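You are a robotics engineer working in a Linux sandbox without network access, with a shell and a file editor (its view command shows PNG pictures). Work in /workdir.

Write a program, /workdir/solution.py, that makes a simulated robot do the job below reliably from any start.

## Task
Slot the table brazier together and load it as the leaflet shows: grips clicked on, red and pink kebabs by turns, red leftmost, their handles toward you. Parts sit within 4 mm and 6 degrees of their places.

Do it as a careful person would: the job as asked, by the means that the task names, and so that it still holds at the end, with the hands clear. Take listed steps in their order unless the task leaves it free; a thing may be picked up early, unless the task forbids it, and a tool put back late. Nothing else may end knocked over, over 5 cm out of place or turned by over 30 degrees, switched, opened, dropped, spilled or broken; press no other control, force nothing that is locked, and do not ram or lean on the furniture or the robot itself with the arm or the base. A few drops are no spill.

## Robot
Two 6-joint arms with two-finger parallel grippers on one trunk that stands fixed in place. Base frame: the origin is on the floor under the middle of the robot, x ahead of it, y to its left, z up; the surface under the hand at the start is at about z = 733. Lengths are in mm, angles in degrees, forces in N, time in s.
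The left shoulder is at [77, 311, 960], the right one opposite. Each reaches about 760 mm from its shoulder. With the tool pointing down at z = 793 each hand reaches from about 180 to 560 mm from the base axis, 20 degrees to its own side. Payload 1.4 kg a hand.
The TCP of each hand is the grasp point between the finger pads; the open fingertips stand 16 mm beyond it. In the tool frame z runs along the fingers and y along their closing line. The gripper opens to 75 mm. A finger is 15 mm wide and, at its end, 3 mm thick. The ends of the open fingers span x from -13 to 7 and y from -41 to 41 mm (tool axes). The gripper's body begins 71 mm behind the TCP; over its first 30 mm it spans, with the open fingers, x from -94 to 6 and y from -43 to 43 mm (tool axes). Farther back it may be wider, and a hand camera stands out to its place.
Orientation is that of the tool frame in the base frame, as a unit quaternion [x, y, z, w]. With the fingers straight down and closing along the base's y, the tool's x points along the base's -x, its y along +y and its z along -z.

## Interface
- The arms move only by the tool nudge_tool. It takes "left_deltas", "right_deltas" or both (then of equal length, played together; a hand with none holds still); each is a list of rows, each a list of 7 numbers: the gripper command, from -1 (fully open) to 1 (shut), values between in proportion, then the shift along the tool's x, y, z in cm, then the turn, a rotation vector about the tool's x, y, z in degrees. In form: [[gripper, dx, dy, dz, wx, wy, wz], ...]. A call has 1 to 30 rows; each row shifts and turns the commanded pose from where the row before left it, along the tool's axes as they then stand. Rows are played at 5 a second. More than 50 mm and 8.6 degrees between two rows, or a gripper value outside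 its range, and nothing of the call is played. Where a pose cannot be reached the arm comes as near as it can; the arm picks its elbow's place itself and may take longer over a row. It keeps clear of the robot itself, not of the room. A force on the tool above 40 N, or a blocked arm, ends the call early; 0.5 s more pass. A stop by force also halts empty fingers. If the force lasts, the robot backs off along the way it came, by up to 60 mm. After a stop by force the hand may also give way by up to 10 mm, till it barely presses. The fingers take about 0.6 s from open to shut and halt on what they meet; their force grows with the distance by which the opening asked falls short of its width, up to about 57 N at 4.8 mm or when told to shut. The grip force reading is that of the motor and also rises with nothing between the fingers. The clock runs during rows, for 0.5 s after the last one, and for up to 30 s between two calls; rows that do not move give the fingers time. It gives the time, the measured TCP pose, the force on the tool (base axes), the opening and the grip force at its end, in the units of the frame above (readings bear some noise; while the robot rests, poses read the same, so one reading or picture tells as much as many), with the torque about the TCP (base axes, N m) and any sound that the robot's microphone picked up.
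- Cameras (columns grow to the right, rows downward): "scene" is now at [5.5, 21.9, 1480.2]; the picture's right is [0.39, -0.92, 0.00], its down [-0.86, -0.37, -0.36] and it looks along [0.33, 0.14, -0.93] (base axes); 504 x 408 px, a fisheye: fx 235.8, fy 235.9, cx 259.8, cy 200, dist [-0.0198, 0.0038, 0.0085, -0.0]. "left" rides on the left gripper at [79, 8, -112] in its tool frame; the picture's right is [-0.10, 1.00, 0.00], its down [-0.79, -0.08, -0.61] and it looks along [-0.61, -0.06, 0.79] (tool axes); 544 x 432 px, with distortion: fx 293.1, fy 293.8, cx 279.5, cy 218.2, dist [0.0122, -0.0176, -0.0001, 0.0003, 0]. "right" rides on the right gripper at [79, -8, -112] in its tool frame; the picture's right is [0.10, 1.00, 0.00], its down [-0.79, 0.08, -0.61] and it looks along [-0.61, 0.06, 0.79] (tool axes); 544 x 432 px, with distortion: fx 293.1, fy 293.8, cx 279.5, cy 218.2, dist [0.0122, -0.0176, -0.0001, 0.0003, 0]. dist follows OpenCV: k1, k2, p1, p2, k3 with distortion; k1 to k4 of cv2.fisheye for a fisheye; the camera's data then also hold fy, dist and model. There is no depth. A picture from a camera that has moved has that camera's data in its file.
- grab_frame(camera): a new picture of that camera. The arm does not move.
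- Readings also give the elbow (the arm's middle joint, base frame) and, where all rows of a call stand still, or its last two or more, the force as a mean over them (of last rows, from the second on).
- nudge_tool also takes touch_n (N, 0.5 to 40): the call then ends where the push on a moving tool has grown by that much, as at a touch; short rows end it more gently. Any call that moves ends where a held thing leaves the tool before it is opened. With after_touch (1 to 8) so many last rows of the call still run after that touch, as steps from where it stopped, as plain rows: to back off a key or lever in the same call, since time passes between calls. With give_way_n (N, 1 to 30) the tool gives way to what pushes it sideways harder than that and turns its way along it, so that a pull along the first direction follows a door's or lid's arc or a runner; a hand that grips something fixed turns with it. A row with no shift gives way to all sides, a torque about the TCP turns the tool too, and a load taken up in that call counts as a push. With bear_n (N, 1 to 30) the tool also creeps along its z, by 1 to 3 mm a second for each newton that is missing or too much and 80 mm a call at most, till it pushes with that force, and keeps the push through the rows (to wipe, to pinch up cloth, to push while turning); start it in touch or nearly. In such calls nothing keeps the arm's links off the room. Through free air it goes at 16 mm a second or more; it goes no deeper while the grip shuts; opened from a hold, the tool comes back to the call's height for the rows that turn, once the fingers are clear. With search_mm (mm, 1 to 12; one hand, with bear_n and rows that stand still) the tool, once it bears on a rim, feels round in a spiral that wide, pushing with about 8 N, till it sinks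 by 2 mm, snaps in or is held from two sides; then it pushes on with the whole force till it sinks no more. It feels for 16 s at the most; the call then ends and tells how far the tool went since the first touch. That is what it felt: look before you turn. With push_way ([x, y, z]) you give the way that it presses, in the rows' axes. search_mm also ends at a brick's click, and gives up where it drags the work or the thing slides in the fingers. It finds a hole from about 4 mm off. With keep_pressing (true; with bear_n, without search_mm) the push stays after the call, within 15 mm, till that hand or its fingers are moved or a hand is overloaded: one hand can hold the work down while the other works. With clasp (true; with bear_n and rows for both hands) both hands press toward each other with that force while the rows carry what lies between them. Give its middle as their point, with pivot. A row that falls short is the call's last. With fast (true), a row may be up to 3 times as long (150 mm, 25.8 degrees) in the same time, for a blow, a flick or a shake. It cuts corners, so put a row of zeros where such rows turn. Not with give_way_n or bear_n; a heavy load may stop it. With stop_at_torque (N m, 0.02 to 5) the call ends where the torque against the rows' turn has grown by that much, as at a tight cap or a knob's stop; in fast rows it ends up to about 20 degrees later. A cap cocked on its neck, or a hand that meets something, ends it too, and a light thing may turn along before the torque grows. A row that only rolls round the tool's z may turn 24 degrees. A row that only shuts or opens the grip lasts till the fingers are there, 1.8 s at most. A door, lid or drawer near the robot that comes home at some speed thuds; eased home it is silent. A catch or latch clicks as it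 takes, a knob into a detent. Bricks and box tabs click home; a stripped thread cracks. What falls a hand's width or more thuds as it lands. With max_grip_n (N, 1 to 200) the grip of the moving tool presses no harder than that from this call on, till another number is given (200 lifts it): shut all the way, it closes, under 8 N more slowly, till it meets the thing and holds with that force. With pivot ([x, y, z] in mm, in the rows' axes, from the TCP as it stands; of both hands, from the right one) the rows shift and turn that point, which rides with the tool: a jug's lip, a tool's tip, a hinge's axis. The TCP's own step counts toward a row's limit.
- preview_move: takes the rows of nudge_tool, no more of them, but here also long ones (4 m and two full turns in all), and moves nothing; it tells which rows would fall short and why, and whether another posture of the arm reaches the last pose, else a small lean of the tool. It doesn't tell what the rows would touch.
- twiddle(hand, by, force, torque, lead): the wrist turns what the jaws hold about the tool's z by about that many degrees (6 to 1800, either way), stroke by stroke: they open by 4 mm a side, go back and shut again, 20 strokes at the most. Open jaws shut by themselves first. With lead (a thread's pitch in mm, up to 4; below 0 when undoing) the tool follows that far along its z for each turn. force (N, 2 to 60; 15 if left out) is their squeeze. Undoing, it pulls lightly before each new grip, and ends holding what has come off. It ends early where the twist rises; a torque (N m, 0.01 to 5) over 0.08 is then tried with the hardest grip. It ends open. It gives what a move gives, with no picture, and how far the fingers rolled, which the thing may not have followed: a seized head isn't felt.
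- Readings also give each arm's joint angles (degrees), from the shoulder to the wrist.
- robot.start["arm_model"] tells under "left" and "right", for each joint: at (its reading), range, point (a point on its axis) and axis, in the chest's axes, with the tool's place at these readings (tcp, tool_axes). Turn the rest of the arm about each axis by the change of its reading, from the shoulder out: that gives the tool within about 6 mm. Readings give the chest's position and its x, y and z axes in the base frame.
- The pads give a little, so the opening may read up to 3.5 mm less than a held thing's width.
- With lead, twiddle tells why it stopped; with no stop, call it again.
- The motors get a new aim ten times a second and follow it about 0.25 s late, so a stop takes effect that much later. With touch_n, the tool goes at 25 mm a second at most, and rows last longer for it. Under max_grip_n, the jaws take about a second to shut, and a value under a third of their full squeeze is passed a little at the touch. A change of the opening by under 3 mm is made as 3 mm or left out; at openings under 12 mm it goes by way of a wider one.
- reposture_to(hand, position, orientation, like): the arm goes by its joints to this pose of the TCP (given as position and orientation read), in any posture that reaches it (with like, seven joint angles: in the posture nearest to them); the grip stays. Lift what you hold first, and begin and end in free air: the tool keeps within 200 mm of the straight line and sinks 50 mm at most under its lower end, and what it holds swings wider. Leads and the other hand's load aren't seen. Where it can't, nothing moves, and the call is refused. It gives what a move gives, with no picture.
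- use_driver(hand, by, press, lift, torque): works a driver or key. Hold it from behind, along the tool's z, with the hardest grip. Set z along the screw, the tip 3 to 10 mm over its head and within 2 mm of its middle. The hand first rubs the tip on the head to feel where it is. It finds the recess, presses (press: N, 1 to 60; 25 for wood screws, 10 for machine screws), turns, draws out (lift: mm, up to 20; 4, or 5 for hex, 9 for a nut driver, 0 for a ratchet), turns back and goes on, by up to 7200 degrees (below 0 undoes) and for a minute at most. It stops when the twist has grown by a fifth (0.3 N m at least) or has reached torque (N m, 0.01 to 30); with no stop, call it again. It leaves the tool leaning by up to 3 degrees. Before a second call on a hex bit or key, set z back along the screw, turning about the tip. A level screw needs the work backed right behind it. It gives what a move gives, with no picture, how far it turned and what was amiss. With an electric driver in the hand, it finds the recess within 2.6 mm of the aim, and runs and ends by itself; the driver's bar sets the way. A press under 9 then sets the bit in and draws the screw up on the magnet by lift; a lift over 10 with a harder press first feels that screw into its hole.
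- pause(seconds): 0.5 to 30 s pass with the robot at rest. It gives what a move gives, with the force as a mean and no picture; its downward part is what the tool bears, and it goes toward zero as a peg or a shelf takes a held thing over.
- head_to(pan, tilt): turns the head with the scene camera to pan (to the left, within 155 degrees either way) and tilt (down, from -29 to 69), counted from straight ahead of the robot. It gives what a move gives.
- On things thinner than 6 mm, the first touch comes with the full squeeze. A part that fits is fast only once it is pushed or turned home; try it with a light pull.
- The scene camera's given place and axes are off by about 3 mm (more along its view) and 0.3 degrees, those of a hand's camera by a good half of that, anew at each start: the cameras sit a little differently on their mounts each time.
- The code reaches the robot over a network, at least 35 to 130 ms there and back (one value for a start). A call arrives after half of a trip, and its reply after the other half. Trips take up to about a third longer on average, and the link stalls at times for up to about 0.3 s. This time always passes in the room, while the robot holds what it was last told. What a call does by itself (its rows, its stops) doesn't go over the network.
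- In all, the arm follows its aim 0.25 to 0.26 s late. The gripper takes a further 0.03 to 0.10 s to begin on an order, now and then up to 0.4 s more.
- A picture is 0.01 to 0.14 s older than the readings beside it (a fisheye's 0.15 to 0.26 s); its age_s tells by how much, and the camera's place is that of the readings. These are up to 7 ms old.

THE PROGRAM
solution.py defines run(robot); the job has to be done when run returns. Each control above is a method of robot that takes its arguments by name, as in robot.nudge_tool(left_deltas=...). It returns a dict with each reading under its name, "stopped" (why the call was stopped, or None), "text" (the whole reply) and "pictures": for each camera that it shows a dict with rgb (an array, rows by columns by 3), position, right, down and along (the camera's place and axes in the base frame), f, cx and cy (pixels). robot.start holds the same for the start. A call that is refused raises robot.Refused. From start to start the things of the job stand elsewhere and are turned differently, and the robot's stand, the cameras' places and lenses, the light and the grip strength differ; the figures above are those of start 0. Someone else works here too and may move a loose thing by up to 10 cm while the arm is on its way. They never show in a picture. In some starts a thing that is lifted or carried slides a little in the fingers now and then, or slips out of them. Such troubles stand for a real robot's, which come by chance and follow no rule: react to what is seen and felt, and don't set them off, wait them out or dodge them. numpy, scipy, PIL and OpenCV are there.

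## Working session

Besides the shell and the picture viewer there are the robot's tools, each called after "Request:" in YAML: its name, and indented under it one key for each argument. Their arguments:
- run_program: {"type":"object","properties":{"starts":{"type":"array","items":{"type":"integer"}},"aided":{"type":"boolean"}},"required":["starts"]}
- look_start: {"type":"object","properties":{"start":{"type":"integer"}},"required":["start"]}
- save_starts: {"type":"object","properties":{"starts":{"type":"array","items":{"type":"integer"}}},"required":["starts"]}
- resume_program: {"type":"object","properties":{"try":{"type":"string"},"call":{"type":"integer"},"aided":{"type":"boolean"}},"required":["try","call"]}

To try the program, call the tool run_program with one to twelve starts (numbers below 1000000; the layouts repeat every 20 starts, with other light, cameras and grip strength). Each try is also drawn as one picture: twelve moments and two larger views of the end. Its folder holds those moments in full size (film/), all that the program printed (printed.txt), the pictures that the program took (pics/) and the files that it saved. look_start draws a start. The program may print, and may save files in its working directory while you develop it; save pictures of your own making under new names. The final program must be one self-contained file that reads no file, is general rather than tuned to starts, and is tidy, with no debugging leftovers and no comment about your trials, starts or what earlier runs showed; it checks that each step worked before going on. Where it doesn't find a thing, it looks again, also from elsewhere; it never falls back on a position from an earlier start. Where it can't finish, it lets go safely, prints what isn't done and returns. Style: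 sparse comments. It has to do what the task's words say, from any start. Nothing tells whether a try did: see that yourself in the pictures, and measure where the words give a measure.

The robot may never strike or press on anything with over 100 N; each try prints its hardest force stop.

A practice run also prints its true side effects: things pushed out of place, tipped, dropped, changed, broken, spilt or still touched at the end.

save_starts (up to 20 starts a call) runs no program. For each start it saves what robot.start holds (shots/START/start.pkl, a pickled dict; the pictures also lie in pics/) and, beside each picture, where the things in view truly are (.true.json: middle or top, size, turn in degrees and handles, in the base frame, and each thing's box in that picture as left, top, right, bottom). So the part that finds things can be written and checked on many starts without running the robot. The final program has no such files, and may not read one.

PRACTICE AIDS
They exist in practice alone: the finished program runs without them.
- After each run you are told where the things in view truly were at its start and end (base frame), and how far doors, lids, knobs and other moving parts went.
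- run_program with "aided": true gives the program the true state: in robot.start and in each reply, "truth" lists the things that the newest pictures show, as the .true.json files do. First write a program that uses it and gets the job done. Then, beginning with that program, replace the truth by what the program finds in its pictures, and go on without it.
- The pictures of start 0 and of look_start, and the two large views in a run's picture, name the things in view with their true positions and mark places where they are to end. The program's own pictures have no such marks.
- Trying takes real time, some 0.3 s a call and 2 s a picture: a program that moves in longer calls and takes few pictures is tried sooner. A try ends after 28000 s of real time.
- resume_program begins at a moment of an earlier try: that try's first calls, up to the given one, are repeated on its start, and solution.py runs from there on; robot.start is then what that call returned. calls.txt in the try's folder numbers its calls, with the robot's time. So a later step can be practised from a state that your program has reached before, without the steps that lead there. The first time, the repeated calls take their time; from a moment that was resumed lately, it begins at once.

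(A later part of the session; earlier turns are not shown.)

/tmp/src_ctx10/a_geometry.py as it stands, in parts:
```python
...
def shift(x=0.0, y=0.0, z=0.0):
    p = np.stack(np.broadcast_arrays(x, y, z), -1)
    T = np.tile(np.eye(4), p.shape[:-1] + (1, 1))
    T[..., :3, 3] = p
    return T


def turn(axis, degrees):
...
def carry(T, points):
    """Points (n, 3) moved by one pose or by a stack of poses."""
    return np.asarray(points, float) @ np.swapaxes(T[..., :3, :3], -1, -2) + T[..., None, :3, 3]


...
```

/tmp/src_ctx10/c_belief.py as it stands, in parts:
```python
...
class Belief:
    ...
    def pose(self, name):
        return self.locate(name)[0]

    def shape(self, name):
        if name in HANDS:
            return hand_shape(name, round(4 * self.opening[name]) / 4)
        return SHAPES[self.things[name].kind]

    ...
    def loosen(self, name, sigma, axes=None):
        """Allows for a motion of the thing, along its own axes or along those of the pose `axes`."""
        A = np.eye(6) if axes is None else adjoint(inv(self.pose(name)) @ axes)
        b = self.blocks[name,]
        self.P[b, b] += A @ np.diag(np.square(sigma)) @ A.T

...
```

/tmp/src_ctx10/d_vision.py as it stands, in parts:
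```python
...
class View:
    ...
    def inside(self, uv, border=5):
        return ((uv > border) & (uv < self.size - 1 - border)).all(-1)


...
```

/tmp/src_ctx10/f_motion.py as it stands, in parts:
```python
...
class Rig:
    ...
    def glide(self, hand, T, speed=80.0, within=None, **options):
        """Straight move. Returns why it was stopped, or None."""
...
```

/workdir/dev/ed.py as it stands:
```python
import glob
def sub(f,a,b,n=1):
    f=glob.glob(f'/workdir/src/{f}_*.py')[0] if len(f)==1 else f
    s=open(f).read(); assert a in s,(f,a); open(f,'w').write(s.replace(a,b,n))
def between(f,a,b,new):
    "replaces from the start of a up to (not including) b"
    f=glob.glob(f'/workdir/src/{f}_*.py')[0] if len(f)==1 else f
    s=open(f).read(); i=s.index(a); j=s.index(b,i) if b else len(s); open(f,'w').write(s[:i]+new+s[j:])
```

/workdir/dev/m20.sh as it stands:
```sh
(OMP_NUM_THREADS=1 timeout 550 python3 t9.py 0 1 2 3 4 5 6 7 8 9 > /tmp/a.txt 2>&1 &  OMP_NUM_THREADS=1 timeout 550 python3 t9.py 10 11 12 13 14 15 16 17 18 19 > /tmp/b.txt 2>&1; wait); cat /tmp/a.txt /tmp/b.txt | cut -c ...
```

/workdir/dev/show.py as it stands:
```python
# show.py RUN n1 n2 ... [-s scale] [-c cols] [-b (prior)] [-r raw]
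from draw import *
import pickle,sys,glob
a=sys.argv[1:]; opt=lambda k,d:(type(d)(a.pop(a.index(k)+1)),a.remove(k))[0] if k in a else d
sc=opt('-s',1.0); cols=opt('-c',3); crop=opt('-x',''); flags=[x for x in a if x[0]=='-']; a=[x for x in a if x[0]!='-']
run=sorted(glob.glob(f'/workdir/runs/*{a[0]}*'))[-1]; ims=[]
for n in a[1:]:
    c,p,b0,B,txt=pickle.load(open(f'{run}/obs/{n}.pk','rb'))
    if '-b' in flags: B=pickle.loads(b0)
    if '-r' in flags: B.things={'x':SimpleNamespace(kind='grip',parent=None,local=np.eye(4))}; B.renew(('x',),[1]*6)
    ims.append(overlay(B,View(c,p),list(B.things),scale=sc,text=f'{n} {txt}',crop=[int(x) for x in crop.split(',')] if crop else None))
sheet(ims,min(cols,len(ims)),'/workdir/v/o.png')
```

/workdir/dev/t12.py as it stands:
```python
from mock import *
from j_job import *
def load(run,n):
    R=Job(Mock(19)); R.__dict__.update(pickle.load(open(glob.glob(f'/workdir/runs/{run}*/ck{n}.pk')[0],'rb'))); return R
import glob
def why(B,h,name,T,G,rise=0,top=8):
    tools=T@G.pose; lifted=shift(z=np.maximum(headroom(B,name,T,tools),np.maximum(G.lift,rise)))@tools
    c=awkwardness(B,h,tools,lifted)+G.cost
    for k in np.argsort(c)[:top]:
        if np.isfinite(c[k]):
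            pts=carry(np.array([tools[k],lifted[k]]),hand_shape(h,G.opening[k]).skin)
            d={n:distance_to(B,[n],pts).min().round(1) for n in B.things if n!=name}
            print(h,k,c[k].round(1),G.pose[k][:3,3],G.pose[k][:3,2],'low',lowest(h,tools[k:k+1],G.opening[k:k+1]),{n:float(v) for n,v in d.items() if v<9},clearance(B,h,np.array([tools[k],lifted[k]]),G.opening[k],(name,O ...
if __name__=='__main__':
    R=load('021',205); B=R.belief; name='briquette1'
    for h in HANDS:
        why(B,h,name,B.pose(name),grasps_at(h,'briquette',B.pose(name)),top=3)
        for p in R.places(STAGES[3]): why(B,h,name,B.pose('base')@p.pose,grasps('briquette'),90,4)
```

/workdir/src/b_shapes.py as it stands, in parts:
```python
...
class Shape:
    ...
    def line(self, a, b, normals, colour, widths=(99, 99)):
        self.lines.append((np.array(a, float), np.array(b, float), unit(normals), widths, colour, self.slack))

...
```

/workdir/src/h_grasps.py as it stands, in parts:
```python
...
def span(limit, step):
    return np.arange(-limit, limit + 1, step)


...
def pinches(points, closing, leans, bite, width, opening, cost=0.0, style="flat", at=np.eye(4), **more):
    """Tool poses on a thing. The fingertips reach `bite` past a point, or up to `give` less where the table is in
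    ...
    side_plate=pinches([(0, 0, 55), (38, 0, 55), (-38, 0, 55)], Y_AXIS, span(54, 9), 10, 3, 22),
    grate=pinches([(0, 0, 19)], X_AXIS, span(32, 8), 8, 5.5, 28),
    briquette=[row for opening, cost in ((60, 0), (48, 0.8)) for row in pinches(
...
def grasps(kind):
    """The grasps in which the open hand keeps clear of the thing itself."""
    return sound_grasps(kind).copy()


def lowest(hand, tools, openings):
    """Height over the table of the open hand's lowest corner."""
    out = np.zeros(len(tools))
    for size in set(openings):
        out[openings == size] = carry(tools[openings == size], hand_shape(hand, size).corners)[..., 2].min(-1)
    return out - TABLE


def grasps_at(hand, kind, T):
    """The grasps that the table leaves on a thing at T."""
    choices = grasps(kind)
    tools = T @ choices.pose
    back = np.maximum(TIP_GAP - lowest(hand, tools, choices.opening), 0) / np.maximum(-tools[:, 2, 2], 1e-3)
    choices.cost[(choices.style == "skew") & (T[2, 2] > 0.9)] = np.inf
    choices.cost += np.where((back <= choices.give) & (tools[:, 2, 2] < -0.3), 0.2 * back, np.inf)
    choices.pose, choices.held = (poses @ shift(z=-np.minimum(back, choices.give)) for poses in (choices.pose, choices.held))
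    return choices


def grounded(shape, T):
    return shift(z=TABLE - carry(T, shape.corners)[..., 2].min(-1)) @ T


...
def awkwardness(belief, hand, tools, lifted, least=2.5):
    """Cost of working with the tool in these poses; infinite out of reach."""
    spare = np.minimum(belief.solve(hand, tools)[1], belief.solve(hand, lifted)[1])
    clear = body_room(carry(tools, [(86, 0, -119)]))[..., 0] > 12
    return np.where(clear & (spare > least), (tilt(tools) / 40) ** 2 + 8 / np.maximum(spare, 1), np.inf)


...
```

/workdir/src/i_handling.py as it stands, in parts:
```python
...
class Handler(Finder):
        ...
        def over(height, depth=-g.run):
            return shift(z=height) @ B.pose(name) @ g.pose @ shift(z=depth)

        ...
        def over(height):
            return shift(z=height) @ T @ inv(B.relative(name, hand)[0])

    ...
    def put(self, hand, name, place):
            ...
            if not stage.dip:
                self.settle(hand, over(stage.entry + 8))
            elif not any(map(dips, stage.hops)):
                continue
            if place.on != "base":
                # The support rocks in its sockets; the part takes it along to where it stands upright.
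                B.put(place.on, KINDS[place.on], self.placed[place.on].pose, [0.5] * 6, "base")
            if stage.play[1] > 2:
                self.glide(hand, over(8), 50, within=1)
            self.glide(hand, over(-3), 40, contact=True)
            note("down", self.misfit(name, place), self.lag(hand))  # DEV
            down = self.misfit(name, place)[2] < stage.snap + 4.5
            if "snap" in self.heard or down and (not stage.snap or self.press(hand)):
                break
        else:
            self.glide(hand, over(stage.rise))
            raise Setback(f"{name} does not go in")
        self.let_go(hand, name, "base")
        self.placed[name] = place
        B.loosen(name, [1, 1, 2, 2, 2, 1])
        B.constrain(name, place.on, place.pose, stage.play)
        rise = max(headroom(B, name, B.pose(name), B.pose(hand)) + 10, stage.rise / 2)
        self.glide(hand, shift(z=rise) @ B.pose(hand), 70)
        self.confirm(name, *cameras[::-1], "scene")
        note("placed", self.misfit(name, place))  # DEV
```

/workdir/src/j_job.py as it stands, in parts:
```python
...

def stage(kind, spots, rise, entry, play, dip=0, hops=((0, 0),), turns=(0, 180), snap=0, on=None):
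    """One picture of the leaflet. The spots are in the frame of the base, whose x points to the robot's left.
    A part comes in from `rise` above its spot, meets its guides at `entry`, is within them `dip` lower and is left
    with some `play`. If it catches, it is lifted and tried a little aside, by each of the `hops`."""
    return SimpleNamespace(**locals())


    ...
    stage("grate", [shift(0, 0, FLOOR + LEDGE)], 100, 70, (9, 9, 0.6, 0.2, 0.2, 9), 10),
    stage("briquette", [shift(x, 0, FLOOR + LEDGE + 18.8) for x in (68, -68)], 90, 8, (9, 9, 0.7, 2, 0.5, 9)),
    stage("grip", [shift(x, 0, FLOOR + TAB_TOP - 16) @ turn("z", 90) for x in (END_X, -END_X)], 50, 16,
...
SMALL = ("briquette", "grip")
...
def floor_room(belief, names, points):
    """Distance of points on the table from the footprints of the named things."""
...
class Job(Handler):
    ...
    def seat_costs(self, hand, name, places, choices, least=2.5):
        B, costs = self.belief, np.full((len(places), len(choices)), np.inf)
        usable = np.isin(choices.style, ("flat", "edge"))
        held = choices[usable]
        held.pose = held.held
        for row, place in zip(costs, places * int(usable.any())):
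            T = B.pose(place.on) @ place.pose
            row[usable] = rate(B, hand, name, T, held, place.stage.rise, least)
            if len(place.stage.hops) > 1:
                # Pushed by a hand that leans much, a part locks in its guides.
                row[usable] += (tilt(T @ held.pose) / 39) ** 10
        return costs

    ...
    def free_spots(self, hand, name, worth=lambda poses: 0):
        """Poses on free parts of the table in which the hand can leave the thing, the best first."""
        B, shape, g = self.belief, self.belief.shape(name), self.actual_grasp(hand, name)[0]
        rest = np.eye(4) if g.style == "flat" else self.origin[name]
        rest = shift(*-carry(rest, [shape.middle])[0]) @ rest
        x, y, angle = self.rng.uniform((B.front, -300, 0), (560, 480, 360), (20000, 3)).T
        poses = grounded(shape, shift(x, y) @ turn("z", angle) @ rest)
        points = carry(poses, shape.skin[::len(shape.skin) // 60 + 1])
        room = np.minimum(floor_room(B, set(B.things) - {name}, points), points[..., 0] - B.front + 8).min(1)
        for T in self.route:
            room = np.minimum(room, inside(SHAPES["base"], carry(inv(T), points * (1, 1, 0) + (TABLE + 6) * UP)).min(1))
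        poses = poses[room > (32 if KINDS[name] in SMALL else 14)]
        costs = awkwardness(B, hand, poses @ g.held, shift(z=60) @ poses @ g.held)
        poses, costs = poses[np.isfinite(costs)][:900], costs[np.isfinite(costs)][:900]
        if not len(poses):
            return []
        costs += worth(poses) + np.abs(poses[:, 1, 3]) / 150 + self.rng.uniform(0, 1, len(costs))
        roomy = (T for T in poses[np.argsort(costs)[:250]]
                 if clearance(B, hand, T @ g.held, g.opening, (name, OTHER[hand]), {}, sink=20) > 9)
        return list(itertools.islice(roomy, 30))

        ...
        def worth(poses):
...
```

```bash
cd /workdir/dev; cat ../src/e_search.py; python3 show.py 042_start40 298 346 409 382 -r -c 2 -s 1.3
```

```text
from d_vision import *  # DEV


# ---------------------------------------------------------------- search

BRASS, BARS = ANY, ANY + 1
PALETTE = np.vstack([COLOURS[:ANY] @ METRIC, (-0.25, -0.1, 0.03)])
DECK = np.array([152.0, 412.0, 895.0])
GROUNDS = dict(tray=[WHITE], leaflet=[WHITE, DARK, BARS, BRASS], base=[DARK, BARS, BRASS], grate=[DARK, BARS, BRASS], rack=[BRASS])
TILTS = dict(grip=(0, 90), end_plate=(0, 99), side_plate=(90,))
RAISED = dict(red_kebab=5, pink_kebab=5, base=4, racked_sides=RACK_FLOOR)


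def slab(xs, ys, zs, colour):
    return np.array(list(itertools.product(xs, ys, zs)), float), colour


OUTLINES = {kind: [solid for solid in shape.solids if solid[1] != ANY] for kind, shape in SHAPES.items()}
OUTLINES.update(leaflet=OUTLINES["leaflet"][:1], grate=[slab((-114, 114), (-59, 59), (0, 4), BARS)],
                side_plate=[slab((-140, 140), (-1.5, 1.5), (0, 72), BRASS)],
                racked_sides=[slab((-140, 140), (y - 1.5, y + 1.5), (0, 72), BRASS) for y in (0, RACK_PITCH)])


def square(size):
    return np.ones((size, size), np.uint8)


def ramp(value, low, high):
    return np.clip((value - low) / (high - low), 0, 1)


def table_spots(front, height):
    return np.column_stack(grid(np.arange(front, 840, 5.0), np.arange(-550, 590, 5.0), height))


def paint(mask, view, points):
    uv = view.project(points[points[:, 2] > 15])
    if len(uv) > 2:
        cv2.fillConvexPoly(mask, cv2.convexHull(np.clip(uv, -2000, 2000).round().astype(np.int32)), 1)


def silhouette(belief, view, camera, names, grow):
    mask = np.zeros(view.size[::-1], np.uint8)
    for name in names:
        T, s = inv(camera) @ belief.pose(name), belief.shape(name)
        for _, skin in s.hulls[:s.body if name == view.camera else None]:
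            paint(mask, view, carry(T, skin))
    return cv2.dilate(mask, square(2 * grow + 1))


class Snapshot:
    """A picture sorted by colour, with the place that it was taken from."""

    def __init__(self, belief, view):
        self.view, self.pose, self.joints = view, belief.pose(view.key), dict(belief.joints)
        self.hidden = self.mask(belief, HANDS, 4)
        self.paint(self.hidden, np.column_stack(grid((0, DECK[0]), np.linspace(-DECK[1], DECK[1], 9), DECK[2])))
        for hand in set(HANDS) - {view.camera}:
            for ball, radius in zip(arm_spheres(hand, belief.pose(hand)), ARM_RADII):
                self.paint(self.hidden, ball + np.vstack([np.eye(3), -np.eye(3)]) * radius * 1.2)
        features = view.features - self.wood(self.hidden | self.mask(belief, belief.things))
        light = features[..., 0].copy()
        features[..., 0] = np.clip(light, -0.7, 0.2)
        miss = norm((features[..., None, :] - PALETTE) / (0.2, 0.3, 0.2)) ** 2
        odds = np.exp((miss.min(-1, keepdims=True) - miss) / 2)
        like = list(np.moveaxis(odds / odds.sum(-1, keepdims=True), -1, 0))
        like[DARK] = np.maximum(like[DARK] + like[WHITE] * ramp(light, -0.05, -0.25), ramp(light, -0.45, -0.6) / 2)
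        reach = 2 * int(view.focal[0] * 14 / (self.pose[2, 3] - TABLE)) + 1
        like[WHITE] = cv2.morphologyEx(like[WHITE], cv2.MORPH_CLOSE, square(reach + 4))
        _, hue, saturation = np.moveaxis(cv2.blur(features, (3, 3)), -1, 0)
        like[BRASS] = ramp(light, -0.05, -0.18) * ramp(hue, 0.16, 0.04) * ramp(np.abs(saturation), 0.4, 0.25)
        like[BRASS] -= cv2.morphologyEx(like[BRASS], cv2.MORPH_OPEN, square(4 * reach))
        stripes = cv2.blur(np.abs(light - cv2.blur(light, (reach // 2 | 1,) * 2)), (reach, reach))
        like.append(ramp(stripes, 0.05, 0.15) * (cv2.blur(light, (reach, reach)) < -0.3))
        self.like = np.dstack(like).astype(np.float32)

    def wood(self, covered):
        """The colour of the bare table, as it varies over the picture."""
        features, table = self.view.features, np.zeros_like(covered)
        for y in range(-520, 560, 120):
            self.paint(table, np.column_stack(grid(np.linspace(220, 800, 6), (y, y + 120), TABLE)))
        bare = table > covered
        ground = features[bare] if bare.sum() > 100 else features.reshape(-1, 3)
        wood = np.median(ground[ground[:, 2] >= np.median(ground[:, 2])], 0)
        size = int(self.view.focal[0] * 170 / (self.pose[2, 3] - TABLE))
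        for scale in (4 * size, size, size, size):
            weight = (bare * np.exp(-norm((features - wood - (0.08, 0, 0)) / (0.25, 0.2, 0.2)) ** 2) + 1e-4)[..., None]
            sums = np.dstack([weight * np.where(weight > 1e-3, features, wood), weight]).astype(np.float32)
            sums = cv2.blur(cv2.blur(sums, (scale, scale)), (scale, scale))
            wood = sums[..., :3] / sums[..., 3:]
        return wood

    def lookup(self, image, points, outside=0, channel=slice(None)):
        local = carry(inv(self.pose).astype(points.dtype), points)
        uv = np.clip(self.view.project(local) + 1.5, 0, self.view.size + 1).astype(int)
        return np.pad(image, ((1, 1), (1, 1), (0, 0)), constant_values=outside)[uv[..., 1], uv[..., 0], channel]

    def paint(self, mask, points):
        paint(mask, self.view, carry(inv(self.pose), points))

    def mask(self, belief, names, grow=1):
        return silhouette(belief, self.view, self.pose, names, grow)

    def evidence(self, belief, backdrop=None):
        """For each pixel and colour: 1 where it shows, -1 where it doesn't, 0 where known things leave it open."""
        out = 2 * self.like - 1
        for name in set(belief.things) - {backdrop}:
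            kind, colours = belief.things[name].kind, range(BARS + 1)
            covered = self.mask(belief, [name], 2 if kind in GROUNDS else 1) > 0
            out[covered] = np.maximum(out[covered], 0) * ~np.isin(colours, GROUNDS.get(kind, colours))
        out[self.hidden > 0] = 0
        return out


@functools.lru_cache
def faces(kind, count):
    """Points spread evenly over a thing's faces, with the outward area and the colour that each stands for."""
    triangles = [(points[simplex], plane[:3], colour) for points, colour in OUTLINES[kind]
                 for convex in [ConvexHull(points)] for simplex, plane in zip(convex.simplices, convex.equations)]
    corners, normals, colours = map(np.array, zip(*triangles))
    areas = np.cumsum(norm(np.cross(corners[:, 1] - corners[:, 0], corners[:, 2] - corners[:, 0])) / 2)
    k = np.searchsorted(areas, (np.arange(count) + 0.5) / count * areas[-1])
    shares = np.diff(np.sort(np.outer(np.arange(count), (0.7549, 0.5698)) % 1), prepend=0, append=1)
    return np.einsum("ni,nij->nj", shares, corners[k]), normals[k] * areas[-1] / count, colours[k]


def coverage(shots, kind, poses, count, size=1.0):
    """Area of the thing that lies on its colours less the area that does not, and the whole area, over all views."""
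    points, areas, colours = faces(kind, count)
    middle = points.mean(0)
    X = carry(poses, middle + size * (points - middle)).astype(np.float32)
    score = whole = 0
    for shot, evidence in shots:
        facing = np.maximum(unit(carry(inv(poses), shot.pose[None, :3, 3])[:, 0] - middle) @ areas.T, 0) * size ** 2
        score, whole = score + (facing * shot.lookup(evidence, X, channel=colours)).sum(1), whole + facing.sum(1)
    return score, whole


def outline_match(shots, poses, reach):
    """Length of an end plate's outline that lies on edges of the pictures."""
    s = SHAPES["end_plate"].samples
    s = s[np.abs(s[:, 1] - 1.5) < 0.1]
    sides = carry(poses, np.vstack([s[:, :3] * (1, 0, 1) + k * reach * s[:, 6:9] for k in (-1, 1)])).astype(np.float32)
    total = 0
    for shot, evidence in shots:
        inner, outer = np.split(shot.lookup(np.dstack([shot.view.features, evidence[..., DARK]]), sides), 2, 1)
        total = total + np.tanh(norm((outer - inner)[..., :3]) / 0.3) * (inner[..., 3] > 0) @ s[:, 14]
    return total


def propose(belief, snapshots, kind, rng, free=False, count=3000):
    """Poses in which a thing of this kind best explains the pictures, each with the share of it that shows.
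    It rests on the table or, if free, may lean on something."""
    shots = [(shot, shot.evidence(belief, "leaflet" if free else None)) for shot in snapshots]
    corners = np.vstack([points for points, _ in OUTLINES[kind]])
    middle, floor = (corners.min(0) + corners.max(0)) / 2, TABLE + RAISED.get(kind, 0)
    tilts = rng.choice(TILTS.get(kind, [0]), count) + free * rng.normal(0, 25, count) * rng.integers(2, size=count)
    poses = turn("z", rng.uniform(0, 360, count)) @ turn("x", tilts) @ shift(*-middle)
    spots, colour = table_spots(belief.front, floor + middle[2]), OUTLINES[kind][-1][1]
    odds = np.maximum(sum(shot.lookup(evidence, spots, channel=colour) for shot, evidence in shots), 0) ** 2 + 1e-6
    poses = shift(*spots[rng.choice(len(spots), count, p=odds.astype(float) / odds.astype(float).sum())].T) @ poses
    radius, freedom = norm(corners - middle).max(), np.array([1, 1, free, free, free, 1])
    box = np.array(list(itertools.product(*zip(corners.min(0), corners.max(0)))))
    for scale in (20, 14, 10, 7, 5, 3.5, 2.5, 1.5, 1):
        low = carry(poses, corners)[..., 2].min(1) - floor
        poses = shift(z=(np.clip(low, 0, 25) * free if scale < 20 else 0) - low) @ poses
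        score, whole = coverage(shots, kind, poses, 120 if scale > 7 else 400)
        fill = score / whole
        if kind in ("briquette", "grip"):
            score = 1.45 * score - 0.45 * coverage(shots, kind, poses, 120, 1.8)[0]
        if kind == "end_plate":
            score = 0.3 * score + 25 * outline_match(shots, poses, max(2, 0.7 * scale))
        if kind in ("racked_sides", "end_plate"):
            score = score * fill ** 2
        x, y, _ = carry(poses, [middle])[:, 0].T
        order = np.argsort(-score * (x > belief.front) * (np.abs(y - 20) < 570))
        marks, best = carry(poses, box), []
        while len(order) and len(best) < (30 if scale > 7 else 10):
            best.append(order[0])
            order = order[norm(marks[order] - marks[order[0]]).max(1) > 20]
        if scale == 1:
            return [(poses[k], fill[k]) for k in best if score[k] > 0.6 * score[best[0]] and fill[k] > 0.1]
        seeds = poses[np.repeat(best, 12 + 150 // np.arange(2, len(best) + 2))]
        if free and scale > 3:
            seeds[::4] = seeds[::4] @ shift(z=95) @ turn("y", 180)
        steps = rng.normal(size=(len(seeds), 6)) * freedom * np.repeat((scale, 1.3 * scale / radius / DEG), 3)
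        pivots = shift(*carry(seeds, [middle])[:, 0].T)
        poses = np.vstack([poses[best], pivots @ from_vector(steps * rng.uniform(0.2, 1, (len(seeds), 1))) @ inv(pivots) @ seeds])


def is_gone(belief, shot, name):
    """Whether the picture speaks against the thing's believed place more than for it."""
    shots = [(shot, shot.evidence(belief, name))]
    score, whole = coverage(shots, belief.things[name].kind, belief.pose(name)[None], 400)
    FILLS.append(f"{name}:{score[0] / whole[0]:.2f}")  # DEV
    return score[0] < -0.1 * whole[0]
FILLS=[]  # DEV


def enter(belief, name, kind, T, far=5.0, leaning=False):
    """Puts a thing into the belief at a pose that is good to about `far`."""
    belief.put(name, kind, T, [0.01] * 6)
    angle = far / SHAPES[kind].radius / DEG
    sigma = [far, far, far, angle, angle, angle] if leaning else [far, far, 0.5, 0.3, 0.3, angle]
    belief.loosen(name, sigma, shift(*carry(T, [SHAPES[kind].middle])[0]))


def lay(belief, name, kind, T):
    """Enters a thing found on the table, or the rack with its two side plates. Returns the names to check."""
    if kind != "racked_sides":
        enter(belief, name, kind, T)
        return [name]
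    if heading(T) > 0:
        T = T @ shift(0, RACK_PITCH) @ turn("z", 180)
    enter(belief, "rack", "rack", shift(z=-RACK_FLOOR) @ T, 14)
    names = ["side_plate1", "side_plate2"]
    for k, name in enumerate(names):
        belief.put(name, "side_plate", shift(0, k * RACK_PITCH, RACK_FLOOR), [3, 0.7, 0.5, 1, 0.2, 0.4], "rack")
        belief.attach(name, None)
    return names


def adopt(belief, view, name, kind, candidates):
    """Enters a thing at the candidate pose whose edges agree best with the picture. Returns whether any did."""
    trials = []
    for T, fill in candidates:
        trial = copy.deepcopy(belief)
        score = fill + fit(trial, view, lay(trial, name, kind, T), 0.45).quality
        trials += [(score, trial)] * int(score > 0.85)
        if score > 1.4:
            break
    if trials:
        vars(belief).update(vars(max(trials, key=lambda trial: trial[0])[1]))
    return bool(trials)


def spot(belief, shot, name, kind, rng):
    return adopt(belief, shot.view, name, kind, propose(belief, [shot], kind, rng)[:4])


def recall(belief, shots, name):
    """Fits a thing in earlier pictures of the hands' cameras. Returns the share of its edges that agree."""
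    now, fits = belief.joints, []
    for shot in [shot for shot in shots[::-1] if shot.view.camera in HANDS] * 2:
        belief.joints = shot.joints
        fits.append(fit(belief, shot.view, [name], 0.5))
    belief.joints, fits = now, fits[len(fits) // 2:]
    return sum(f.quality * f.seen for f in fits) / (sum(f.seen for f in fits) + 10)


def place_end_plates(belief, shots, names, rng):
    """Enters the end plates, each in turn with the other one known. Returns how well each agrees."""
    agreement = dict.fromkeys(names, 0.0)
    for name in names * len(names):
        if agreement[name] < 0.55:
            belief.things.pop(name, None)
            for T, _ in propose(belief, shots, "end_plate", rng, True)[:1]:
                enter(belief, name, "end_plate", T, 5, True)
                agreement[name] = recall(belief, shots, name)
    return agreement


def pocket_side(belief, shot, name):
    """Above 0 if the seams round a grip's pocket show where it is believed to be, below 0 if they show opposite."""
    T = inv(shot.pose) @ belief.pose(name)
    facing = unit(inv(T)[:3, 3] - (0, 0, 13))[1]
    x, z = np.meshgrid(np.arange(-25, 25.1, 0.5), np.arange(2, 24.1, 0.5))
    face = sample(shot.view.log, shot.view.project(carry(T, np.dstack([x, 0 * x + 6.1 * np.sign(facing), z])))).mean(-1)

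    def seams(face):
        return np.ptp(face[:15, 13:26].mean(0)) + np.ptp(face[:15, -26:-13].mean(0)) + np.ptp(face[23:34].mean(1))

    return ramp(abs(facing), 0.3, 0.7) * (seams(face) - seams(face[::-1]))


def settle_grip(belief, shots, name):
    """Enters a grip standing or lying, whichever the pictures bear out. Returns whether they leave no doubt."""
    T, trials = belief.pose(name), []
    standing = shift(*carry(T, [(0, 0, 13)])[0, :2], TABLE) @ turn("z", heading(T))
    for rest in (standing, standing @ shift(0, 13, 6.1) @ turn("x", 90)):
        trial = copy.deepcopy(belief)
        enter(trial, name, "grip", rest, 6)
        agreement = recall(trial, shots, name)
        pocket = np.mean([pocket_side(trial, shot, name) for shot in shots])
        trials.append(SimpleNamespace(pose=trial.pose(name), score=agreement + min(abs(pocket), 0.5) / 3, pocket=pocket))
    best = max(trials, key=lambda trial: trial.score)
    GRIPS[:] = [(round(t.score, 2), round(t.pocket, 2)) for t in trials]  # DEV
    if best.score < 0.5 or abs(trials[0].score - trials[1].score) < 0.12 or best is trials[1] and abs(best.pocket) < 0.2:
        return False
    enter(belief, name, "grip", best.pose @ shift(z=26) @ turn("y", 180) if best.pocket < -0.2 else best.pose, 1.5)
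    return True
GRIPS=[]  # DEV
```

View /workdir/v/o.png

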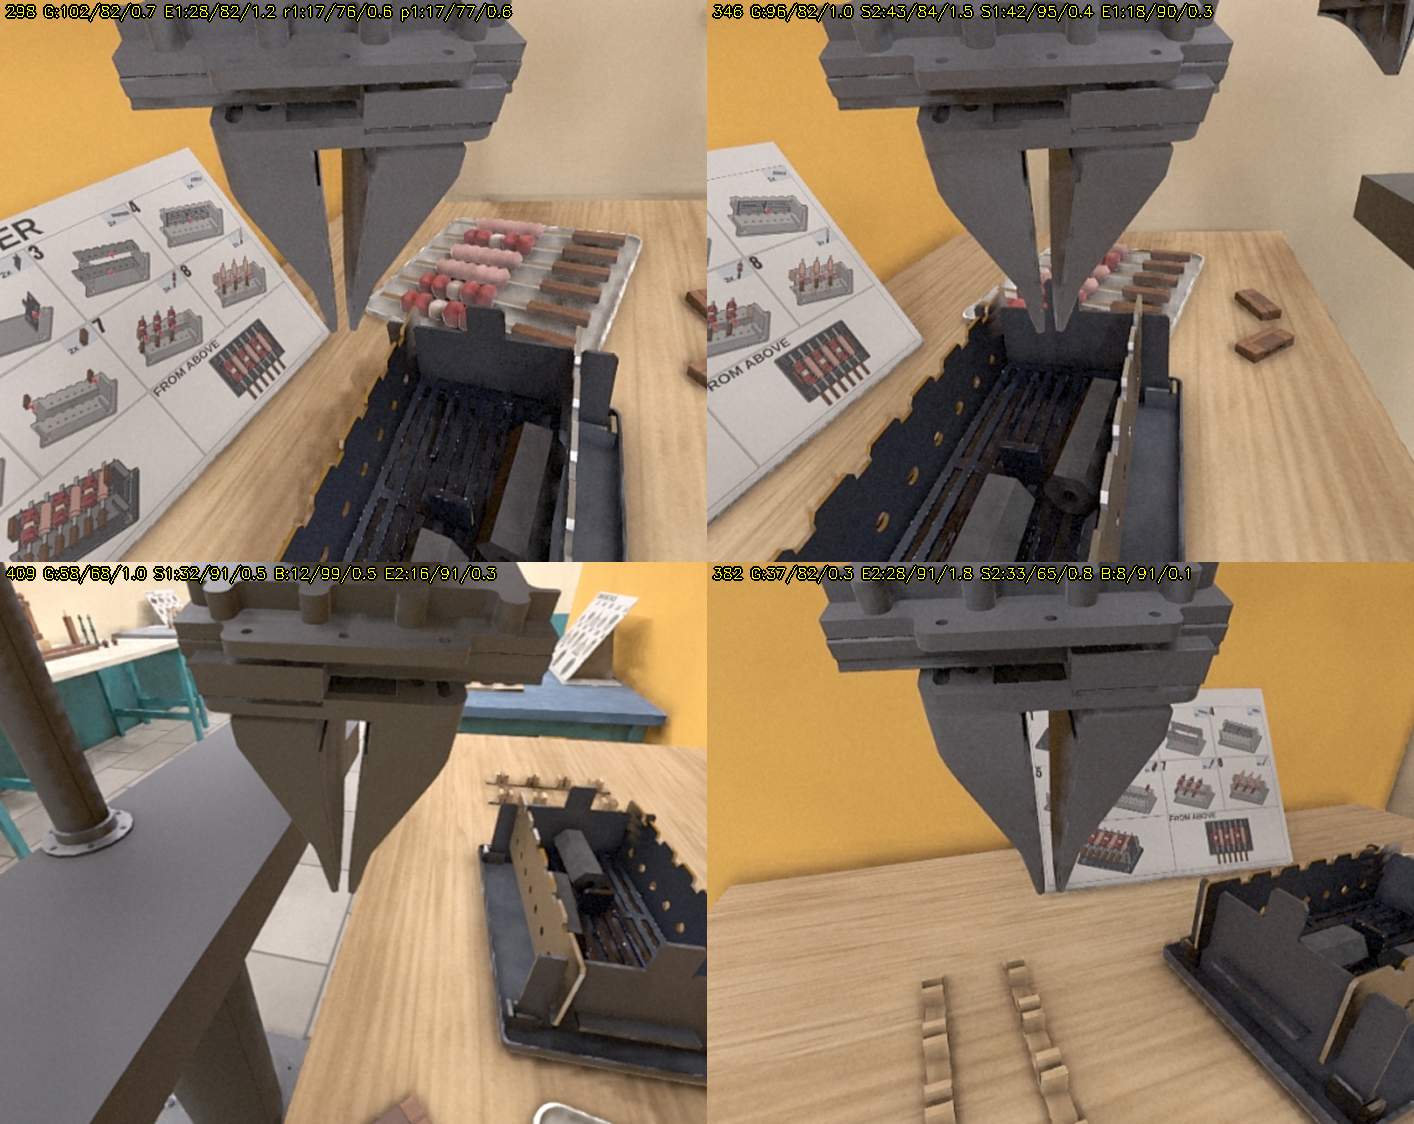

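```bash
cd /workdir/dev; cat > t41.py <<'EOF'
from t12 import *
def topview(B,extra=(),f='/workdir/v/o.png',sc=1.0):
    im=np.full((int(720*sc),int(1300*sc),3),255,np.uint8)
    P=lambda p:(np.c_[650-p[:,1],880-p[:,0]]*sc).round().astype(np.int32)
    for n in B.things:
        for pts,c in B.shape(n).solids: cv2.fillConvexPoly(im,cv2.convexHull(P(carry(B.pose(n),pts))),[(150,200,230),(60,60,60),(30,70,130),(0,0,200),(180,150,255),(225,225,225),(0,170,200)][c])
    for pts,col in extra: cv2.polylines(im,[cv2.convexHull(P(pts))],True,col,1)
    y=int((880-B.front)*sc); cv2.line(im,(0,y),(2000,y),(0,0,255),1)
    cv2.imwrite(f,im)
if __name__=='__main__':
    R=load('042_start58',86); B=R.belief; print(B.front,B.fence)
    topview(B,[(carry(T,SHAPES['base'].corners),(0,200,0)) for T in R.route[::3]+R.route[-1:]],sc=.8)
EOF
python3 t41.py
```

```text
277.0 [-711.  789.]
```

View /workdir/v/o.png

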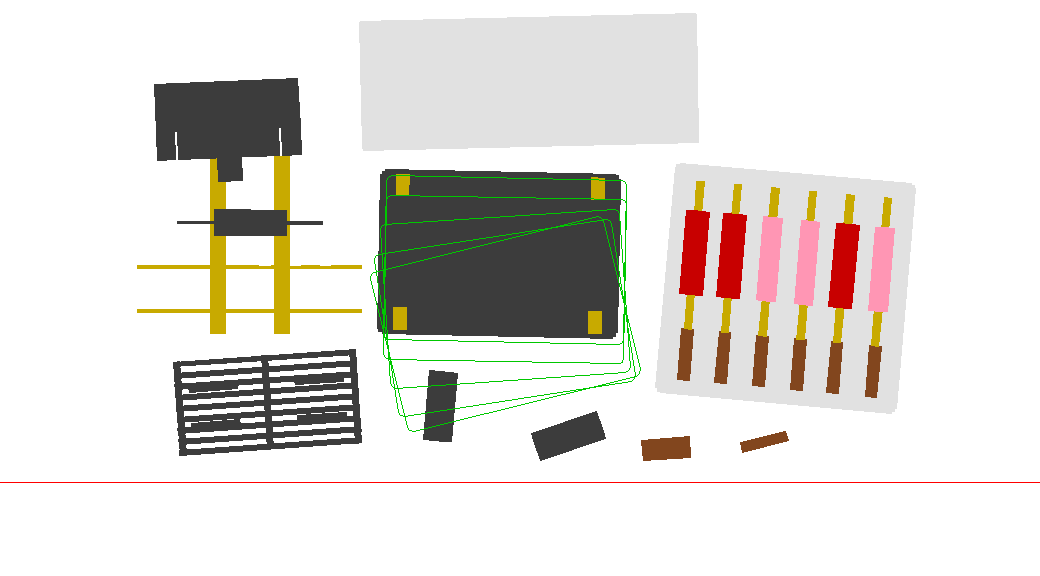

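```bash
cd /workdir/dev; cat > /tmp/e2.py <<'EOF'
import sys; sys.path.insert(0,'/workdir/dev')
from ed import *
between('j','''        x, y, angle = self.rng.uniform((B.front, -300''','''        roomy = (T for''','''        low, high = B.fence + (230, -250)
        x, y, angle = self.rng.uniform((B.front, low, 0), (560, high, 360), (20000, 3)).T
        poses = grounded(shape, shift(x, y) @ turn("z", angle) @ rest)
        points = carry(poses, shape.skin[::len(shape.skin) // 60 + 1])
        room = floor_room(B, set(B.things) - {name}, points).min(1)
        free = (room > 12) & ((points[..., :2] > (B.front + 12, low)) & (points[..., 1:2] < high)).all((1, 2))
        for T in self.route:
            track = inside(SHAPES["base"], carry(inv(T), points[free] * (1, 1, 0) + (TABLE + 6) * UP)).min(1)
            free[free] = track > (28 if KINDS[name] in SMALL else 14)
        poses, room = poses[free], room[free]
        costs = awkwardness(B, hand, poses @ g.held, shift(z=60) @ poses @ g.held)
        costs += (KINDS[name] in SMALL) * np.maximum(32 - room, 0) / 5
        poses, costs = poses[np.isfinite(costs)][:1200], costs[np.isfinite(costs)][:1200]
        if not len(poses):
            return []
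        costs += worth(poses) + np.abs(poses[:, 1, 3]) / 150 + self.rng.uniform(0, 1, len(costs))
''')
sub('j','track = inside(','swept = inside('); sub('j','free[free] = track >','free[free] = swept >')
between('h','''    grate=pinches(''','''

@functools.lru_cache
def sound_grasps''','''    grate=pinches([(0, 0, 19)], X_AXIS, span(32, 8), 11, 5.5, 28),
    briquette=[row for opening, cost in ((60, 0), (48, 0.8)) for row in pinches(
        [(0, 0, 0), (22, 0, 0), (-22, 0, 0)], Y_AXIS, span(60, 10), 11, 36, opening, cost, "edge", give=7, force=20)]
    + [row for roll, width in ((0, 36), (30, 31), (-30, 31)) for row in pinches(
        [(x, 0, 0) for x in (0, 15, -15, 30, -30)], Y_AXIS, span(40, 20), 1, width, width + 10, 3, "edge",
        turn("x", roll), force=20)],
    grip=pinches([(0, 0, 16)], Y_AXIS, span(40, 10), 11, 13, 30, give=4)
    + [row for at in turn("x", [90, -90]) for row in
       pinches([(0, 0, 0)], X_AXIS, span(30, 10), 6, 60, 75, 0, "ends", shift(z=10) @ at, give=5)
       + pinches([(0, 0, 0)], Y_AXIS, span(15, 15), 6, 26, 42, 0, "width", shift(z=13) @ at, give=5)],
    red_kebab=pinches([(-112, 0, 0), (-125, 0, 0)], Y_AXIS, span(48, 8), 11, 15, 32, give=4, force=22),
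    # Mince dents under any grip that could hold the skewer level by its handle.
    pink_kebab=[row for roll in (0, 10, -10) for row in pinches(
        [(-20, 0, 0), (-41, 0, 0)], Y_AXIS, span(48, 8), 11, 23, 32, abs(roll) / 10, "edge", turn("x", roll),
        give=6, force=4)])
''')
between('h','def grasps_at(','def grounded(','''def grasps_at(hand, kind, T):
    """The grasps on a thing at T that its support leaves room for."""
    choices = grasps(kind)
    tools = T @ choices.pose
    support = max(carry(T, SHAPES[kind].corners)[:, 2].min() - TABLE - 1.5, 0) * (choices.give > 0)
    back = np.maximum(support + TIP_GAP - lowest(hand, tools, choices.opening), 0) / np.maximum(-tools[:, 2, 2], 1e-3)
    choices.cost[(choices.style == "skew") & (T[2, 2] > 0.9)] = np.inf
    choices.cost += np.where((back <= choices.give) & (tools[:, 2, 2] < -0.3), 0.2 * back, np.inf)
    retreat = shift(z=-np.minimum(back, choices.give))
    choices.pose, choices.held = choices.pose @ retreat, choices.held @ retreat
    return choices


''')
sub('j','snap=0, on=None):','snap=0, on=None, fall=0):')
sub('j','''    with some `play`. If it catches, it is lifted and tried a little aside, by each of the `hops`."""''','''    with some `play`. If it catches, it is lifted and tried a little aside, by each of the `hops`. Where the
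    fingertips have no room in the end, it is let go to `fall` the last bit."""''')
sub('j','90, 8, (9, 9, 0.7, 2, 0.5, 9)),','90, 12, (9, 9, 0.7, 2, 0.5, 9),\n          fall=6),')
sub('j','''            T = B.pose(place.on) @ place.pose
''','''            T = shift(z=1.5 * place.stage.fall) @ B.pose(place.on) @ place.pose
''')
sub('i','''                self.glide(hand, over(8), 50, within=1)
            self.glide(hand, over(-3), 40, contact=True)''','''                self.glide(hand, over(stage.fall + 8), 50, within=1)
            self.glide(hand, over(stage.fall or -3), 40, contact=True)''')
sub('i','< stage.snap + 4.5','< stage.snap + stage.fall + 4.5')
sub('i','B.loosen(name, [1, 1, 2, 2, 2, 1])','B.loosen(name, [1, 1, 2 + stage.fall, 2, 2, 1])')
EOF
python3 /tmp/e2.py; python3 t34.py | head -8; bash m20.sh
```

```text
base {'flat': 80} {'flat': 64}
end_plate {'flat': 96, 'edge': 18, 'skew': 1020} {'flat': 90, 'edge': 18, 'skew': 826}
side_plate {'flat': 78} {'flat': 52}
grate {'flat': 18} {'flat': 18}
briquette {'edge': 306} {'edge': 300}
grip {'flat': 18, 'ends': 28, 'width': 12} {'flat': 18, 'ends': 28, 'width': 12}
red_kebab {'flat': 52} {'flat': 44}
pink_kebab {'edge': 156} {'edge': 126}
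0 [494.1 102. ] 2 L_L0 LR1 L0 L1 L0 L0 L1 RL0 RL1 L0 R1 R2 R0 R1 R_R_L_R_R_R_R_R_R_R_R_L_L_L_R_R_R_R_R_LOOP calls 548 pics 160 79s
1 [451.4 -81.6] 5 R_R_R_R_L0 LR1 L0 L1 L0 R0 R1 R0 LR1 R0 R1 R2 R0 R1 R_R_L_L_L_L_L_R_R_R_L_R_R_R_R_R_L_LOOP calls 543 pics 158 99s
2 [381.1   0.3] 9 R_L_R_L_L0 LR1 L0 L1 L0 L0 R1 R0 RL1 R0 R1 R2 R0 R1 R_R_R_R_R_R_R_R_R_R_R_R_R_R_R_R_R_LOOP calls 513 pics 158 67s
3 [497.8  91.4] 5 L_L0 LR1 L0 L1 L0 L0 L1 RL0 R_LR1 R0 R1 R2 R0 R1 R_R_R_R_R_R_R_R_R_R_R_R_R_R_R_R_R_R_LOOP calls 523 pics 160 79s
4 [474.7 107. ] -1 R_L0 LR1 L0 L1 L0 L0 L1 R_RL0 R_LR1 L0 R1 R2 R0 R1 R_R_R_R_L_L_R_L_R_R_R_R_R_R_L_R_R_LOOP calls 525 pics 160 71s
5 [435.6 -56.6] 9 R_R_L0 LR1 L0 L1 L0 L0 L1 RL0 R_LR1 R0 R1 R2 R0 R1 R_R_R_R_R_R_R_R_R_R_R_R_R_R_L_L_L_LOOP calls 574 pics 160 91s
10 [470.6 106.1] 2 L_L0 L1 L0 L1 L0 L0 L1 RL0 LR1 L0 R1 R2 R0 R1 R_L_R_R_R_R_L_L_L_R_R_R_R_L_L_R_R_R_R_RLOOP calls 499 pics 158 69s
11 [496.2 108.7] 5 L_L_L0 LR1 L0 L1 L0 L0 L1 L0 LR1 L0 R1 R2 R0 R1 R_R_R_R_R_L_L_R_R_R_L_L_R_R_R_R_R_R_RLOOP calls 526 pics 158 84s
12 [418.4  15.5] 11 L_L_L0 LR1 L0 L1 L0 L0 R1 RL0 R_LR1 R0 R1 R2 R0 R1 R_R_R_R_R_R_R_R_R_R_R_R_R_R_R_R_R_LOOP calls 517 pics 160 74s
13 [476.2  84.1] -1 L_L0 LR1 L0 L1 L0 L0 L1 L0 R_LR1 L0 R1 R2 R0 R1 R_L_R_R_R_R_R_R_R_R_R_R_R_L_L_L_L_L_LLOOP calls 524 pics 158 79s
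14 [498.4 110.9] 7 L_L0 L1 L0 L1 L0 L0 L1 L0 RL1 L0 R1 R2 R0 R1 R_R_R_L_R_R_R_R_L_R_R_R_R_R_R_R_R_R_R_R_LOOP calls 518 pics 156 76s
15 [421.3  33.4] 13 L_L_L_L_L_L0 LR1 L0 L1 L0 L0 R1 R0 RL1 R0 R1 R2 R0 R1 R_R_R !!Setback('no way there') calls 392 pics 100 40s
16 [459.6  -5.4] 11 L_R_L_L_LR0 LR1 L0 L1 L0 L0 R1 L0 R1 R0 R1 R2 R0 R1 R_L_L_R_R_L_L_L_L_L_R_L_L_L_L_L_L_LOOP calls 585 pics 158 107s
```

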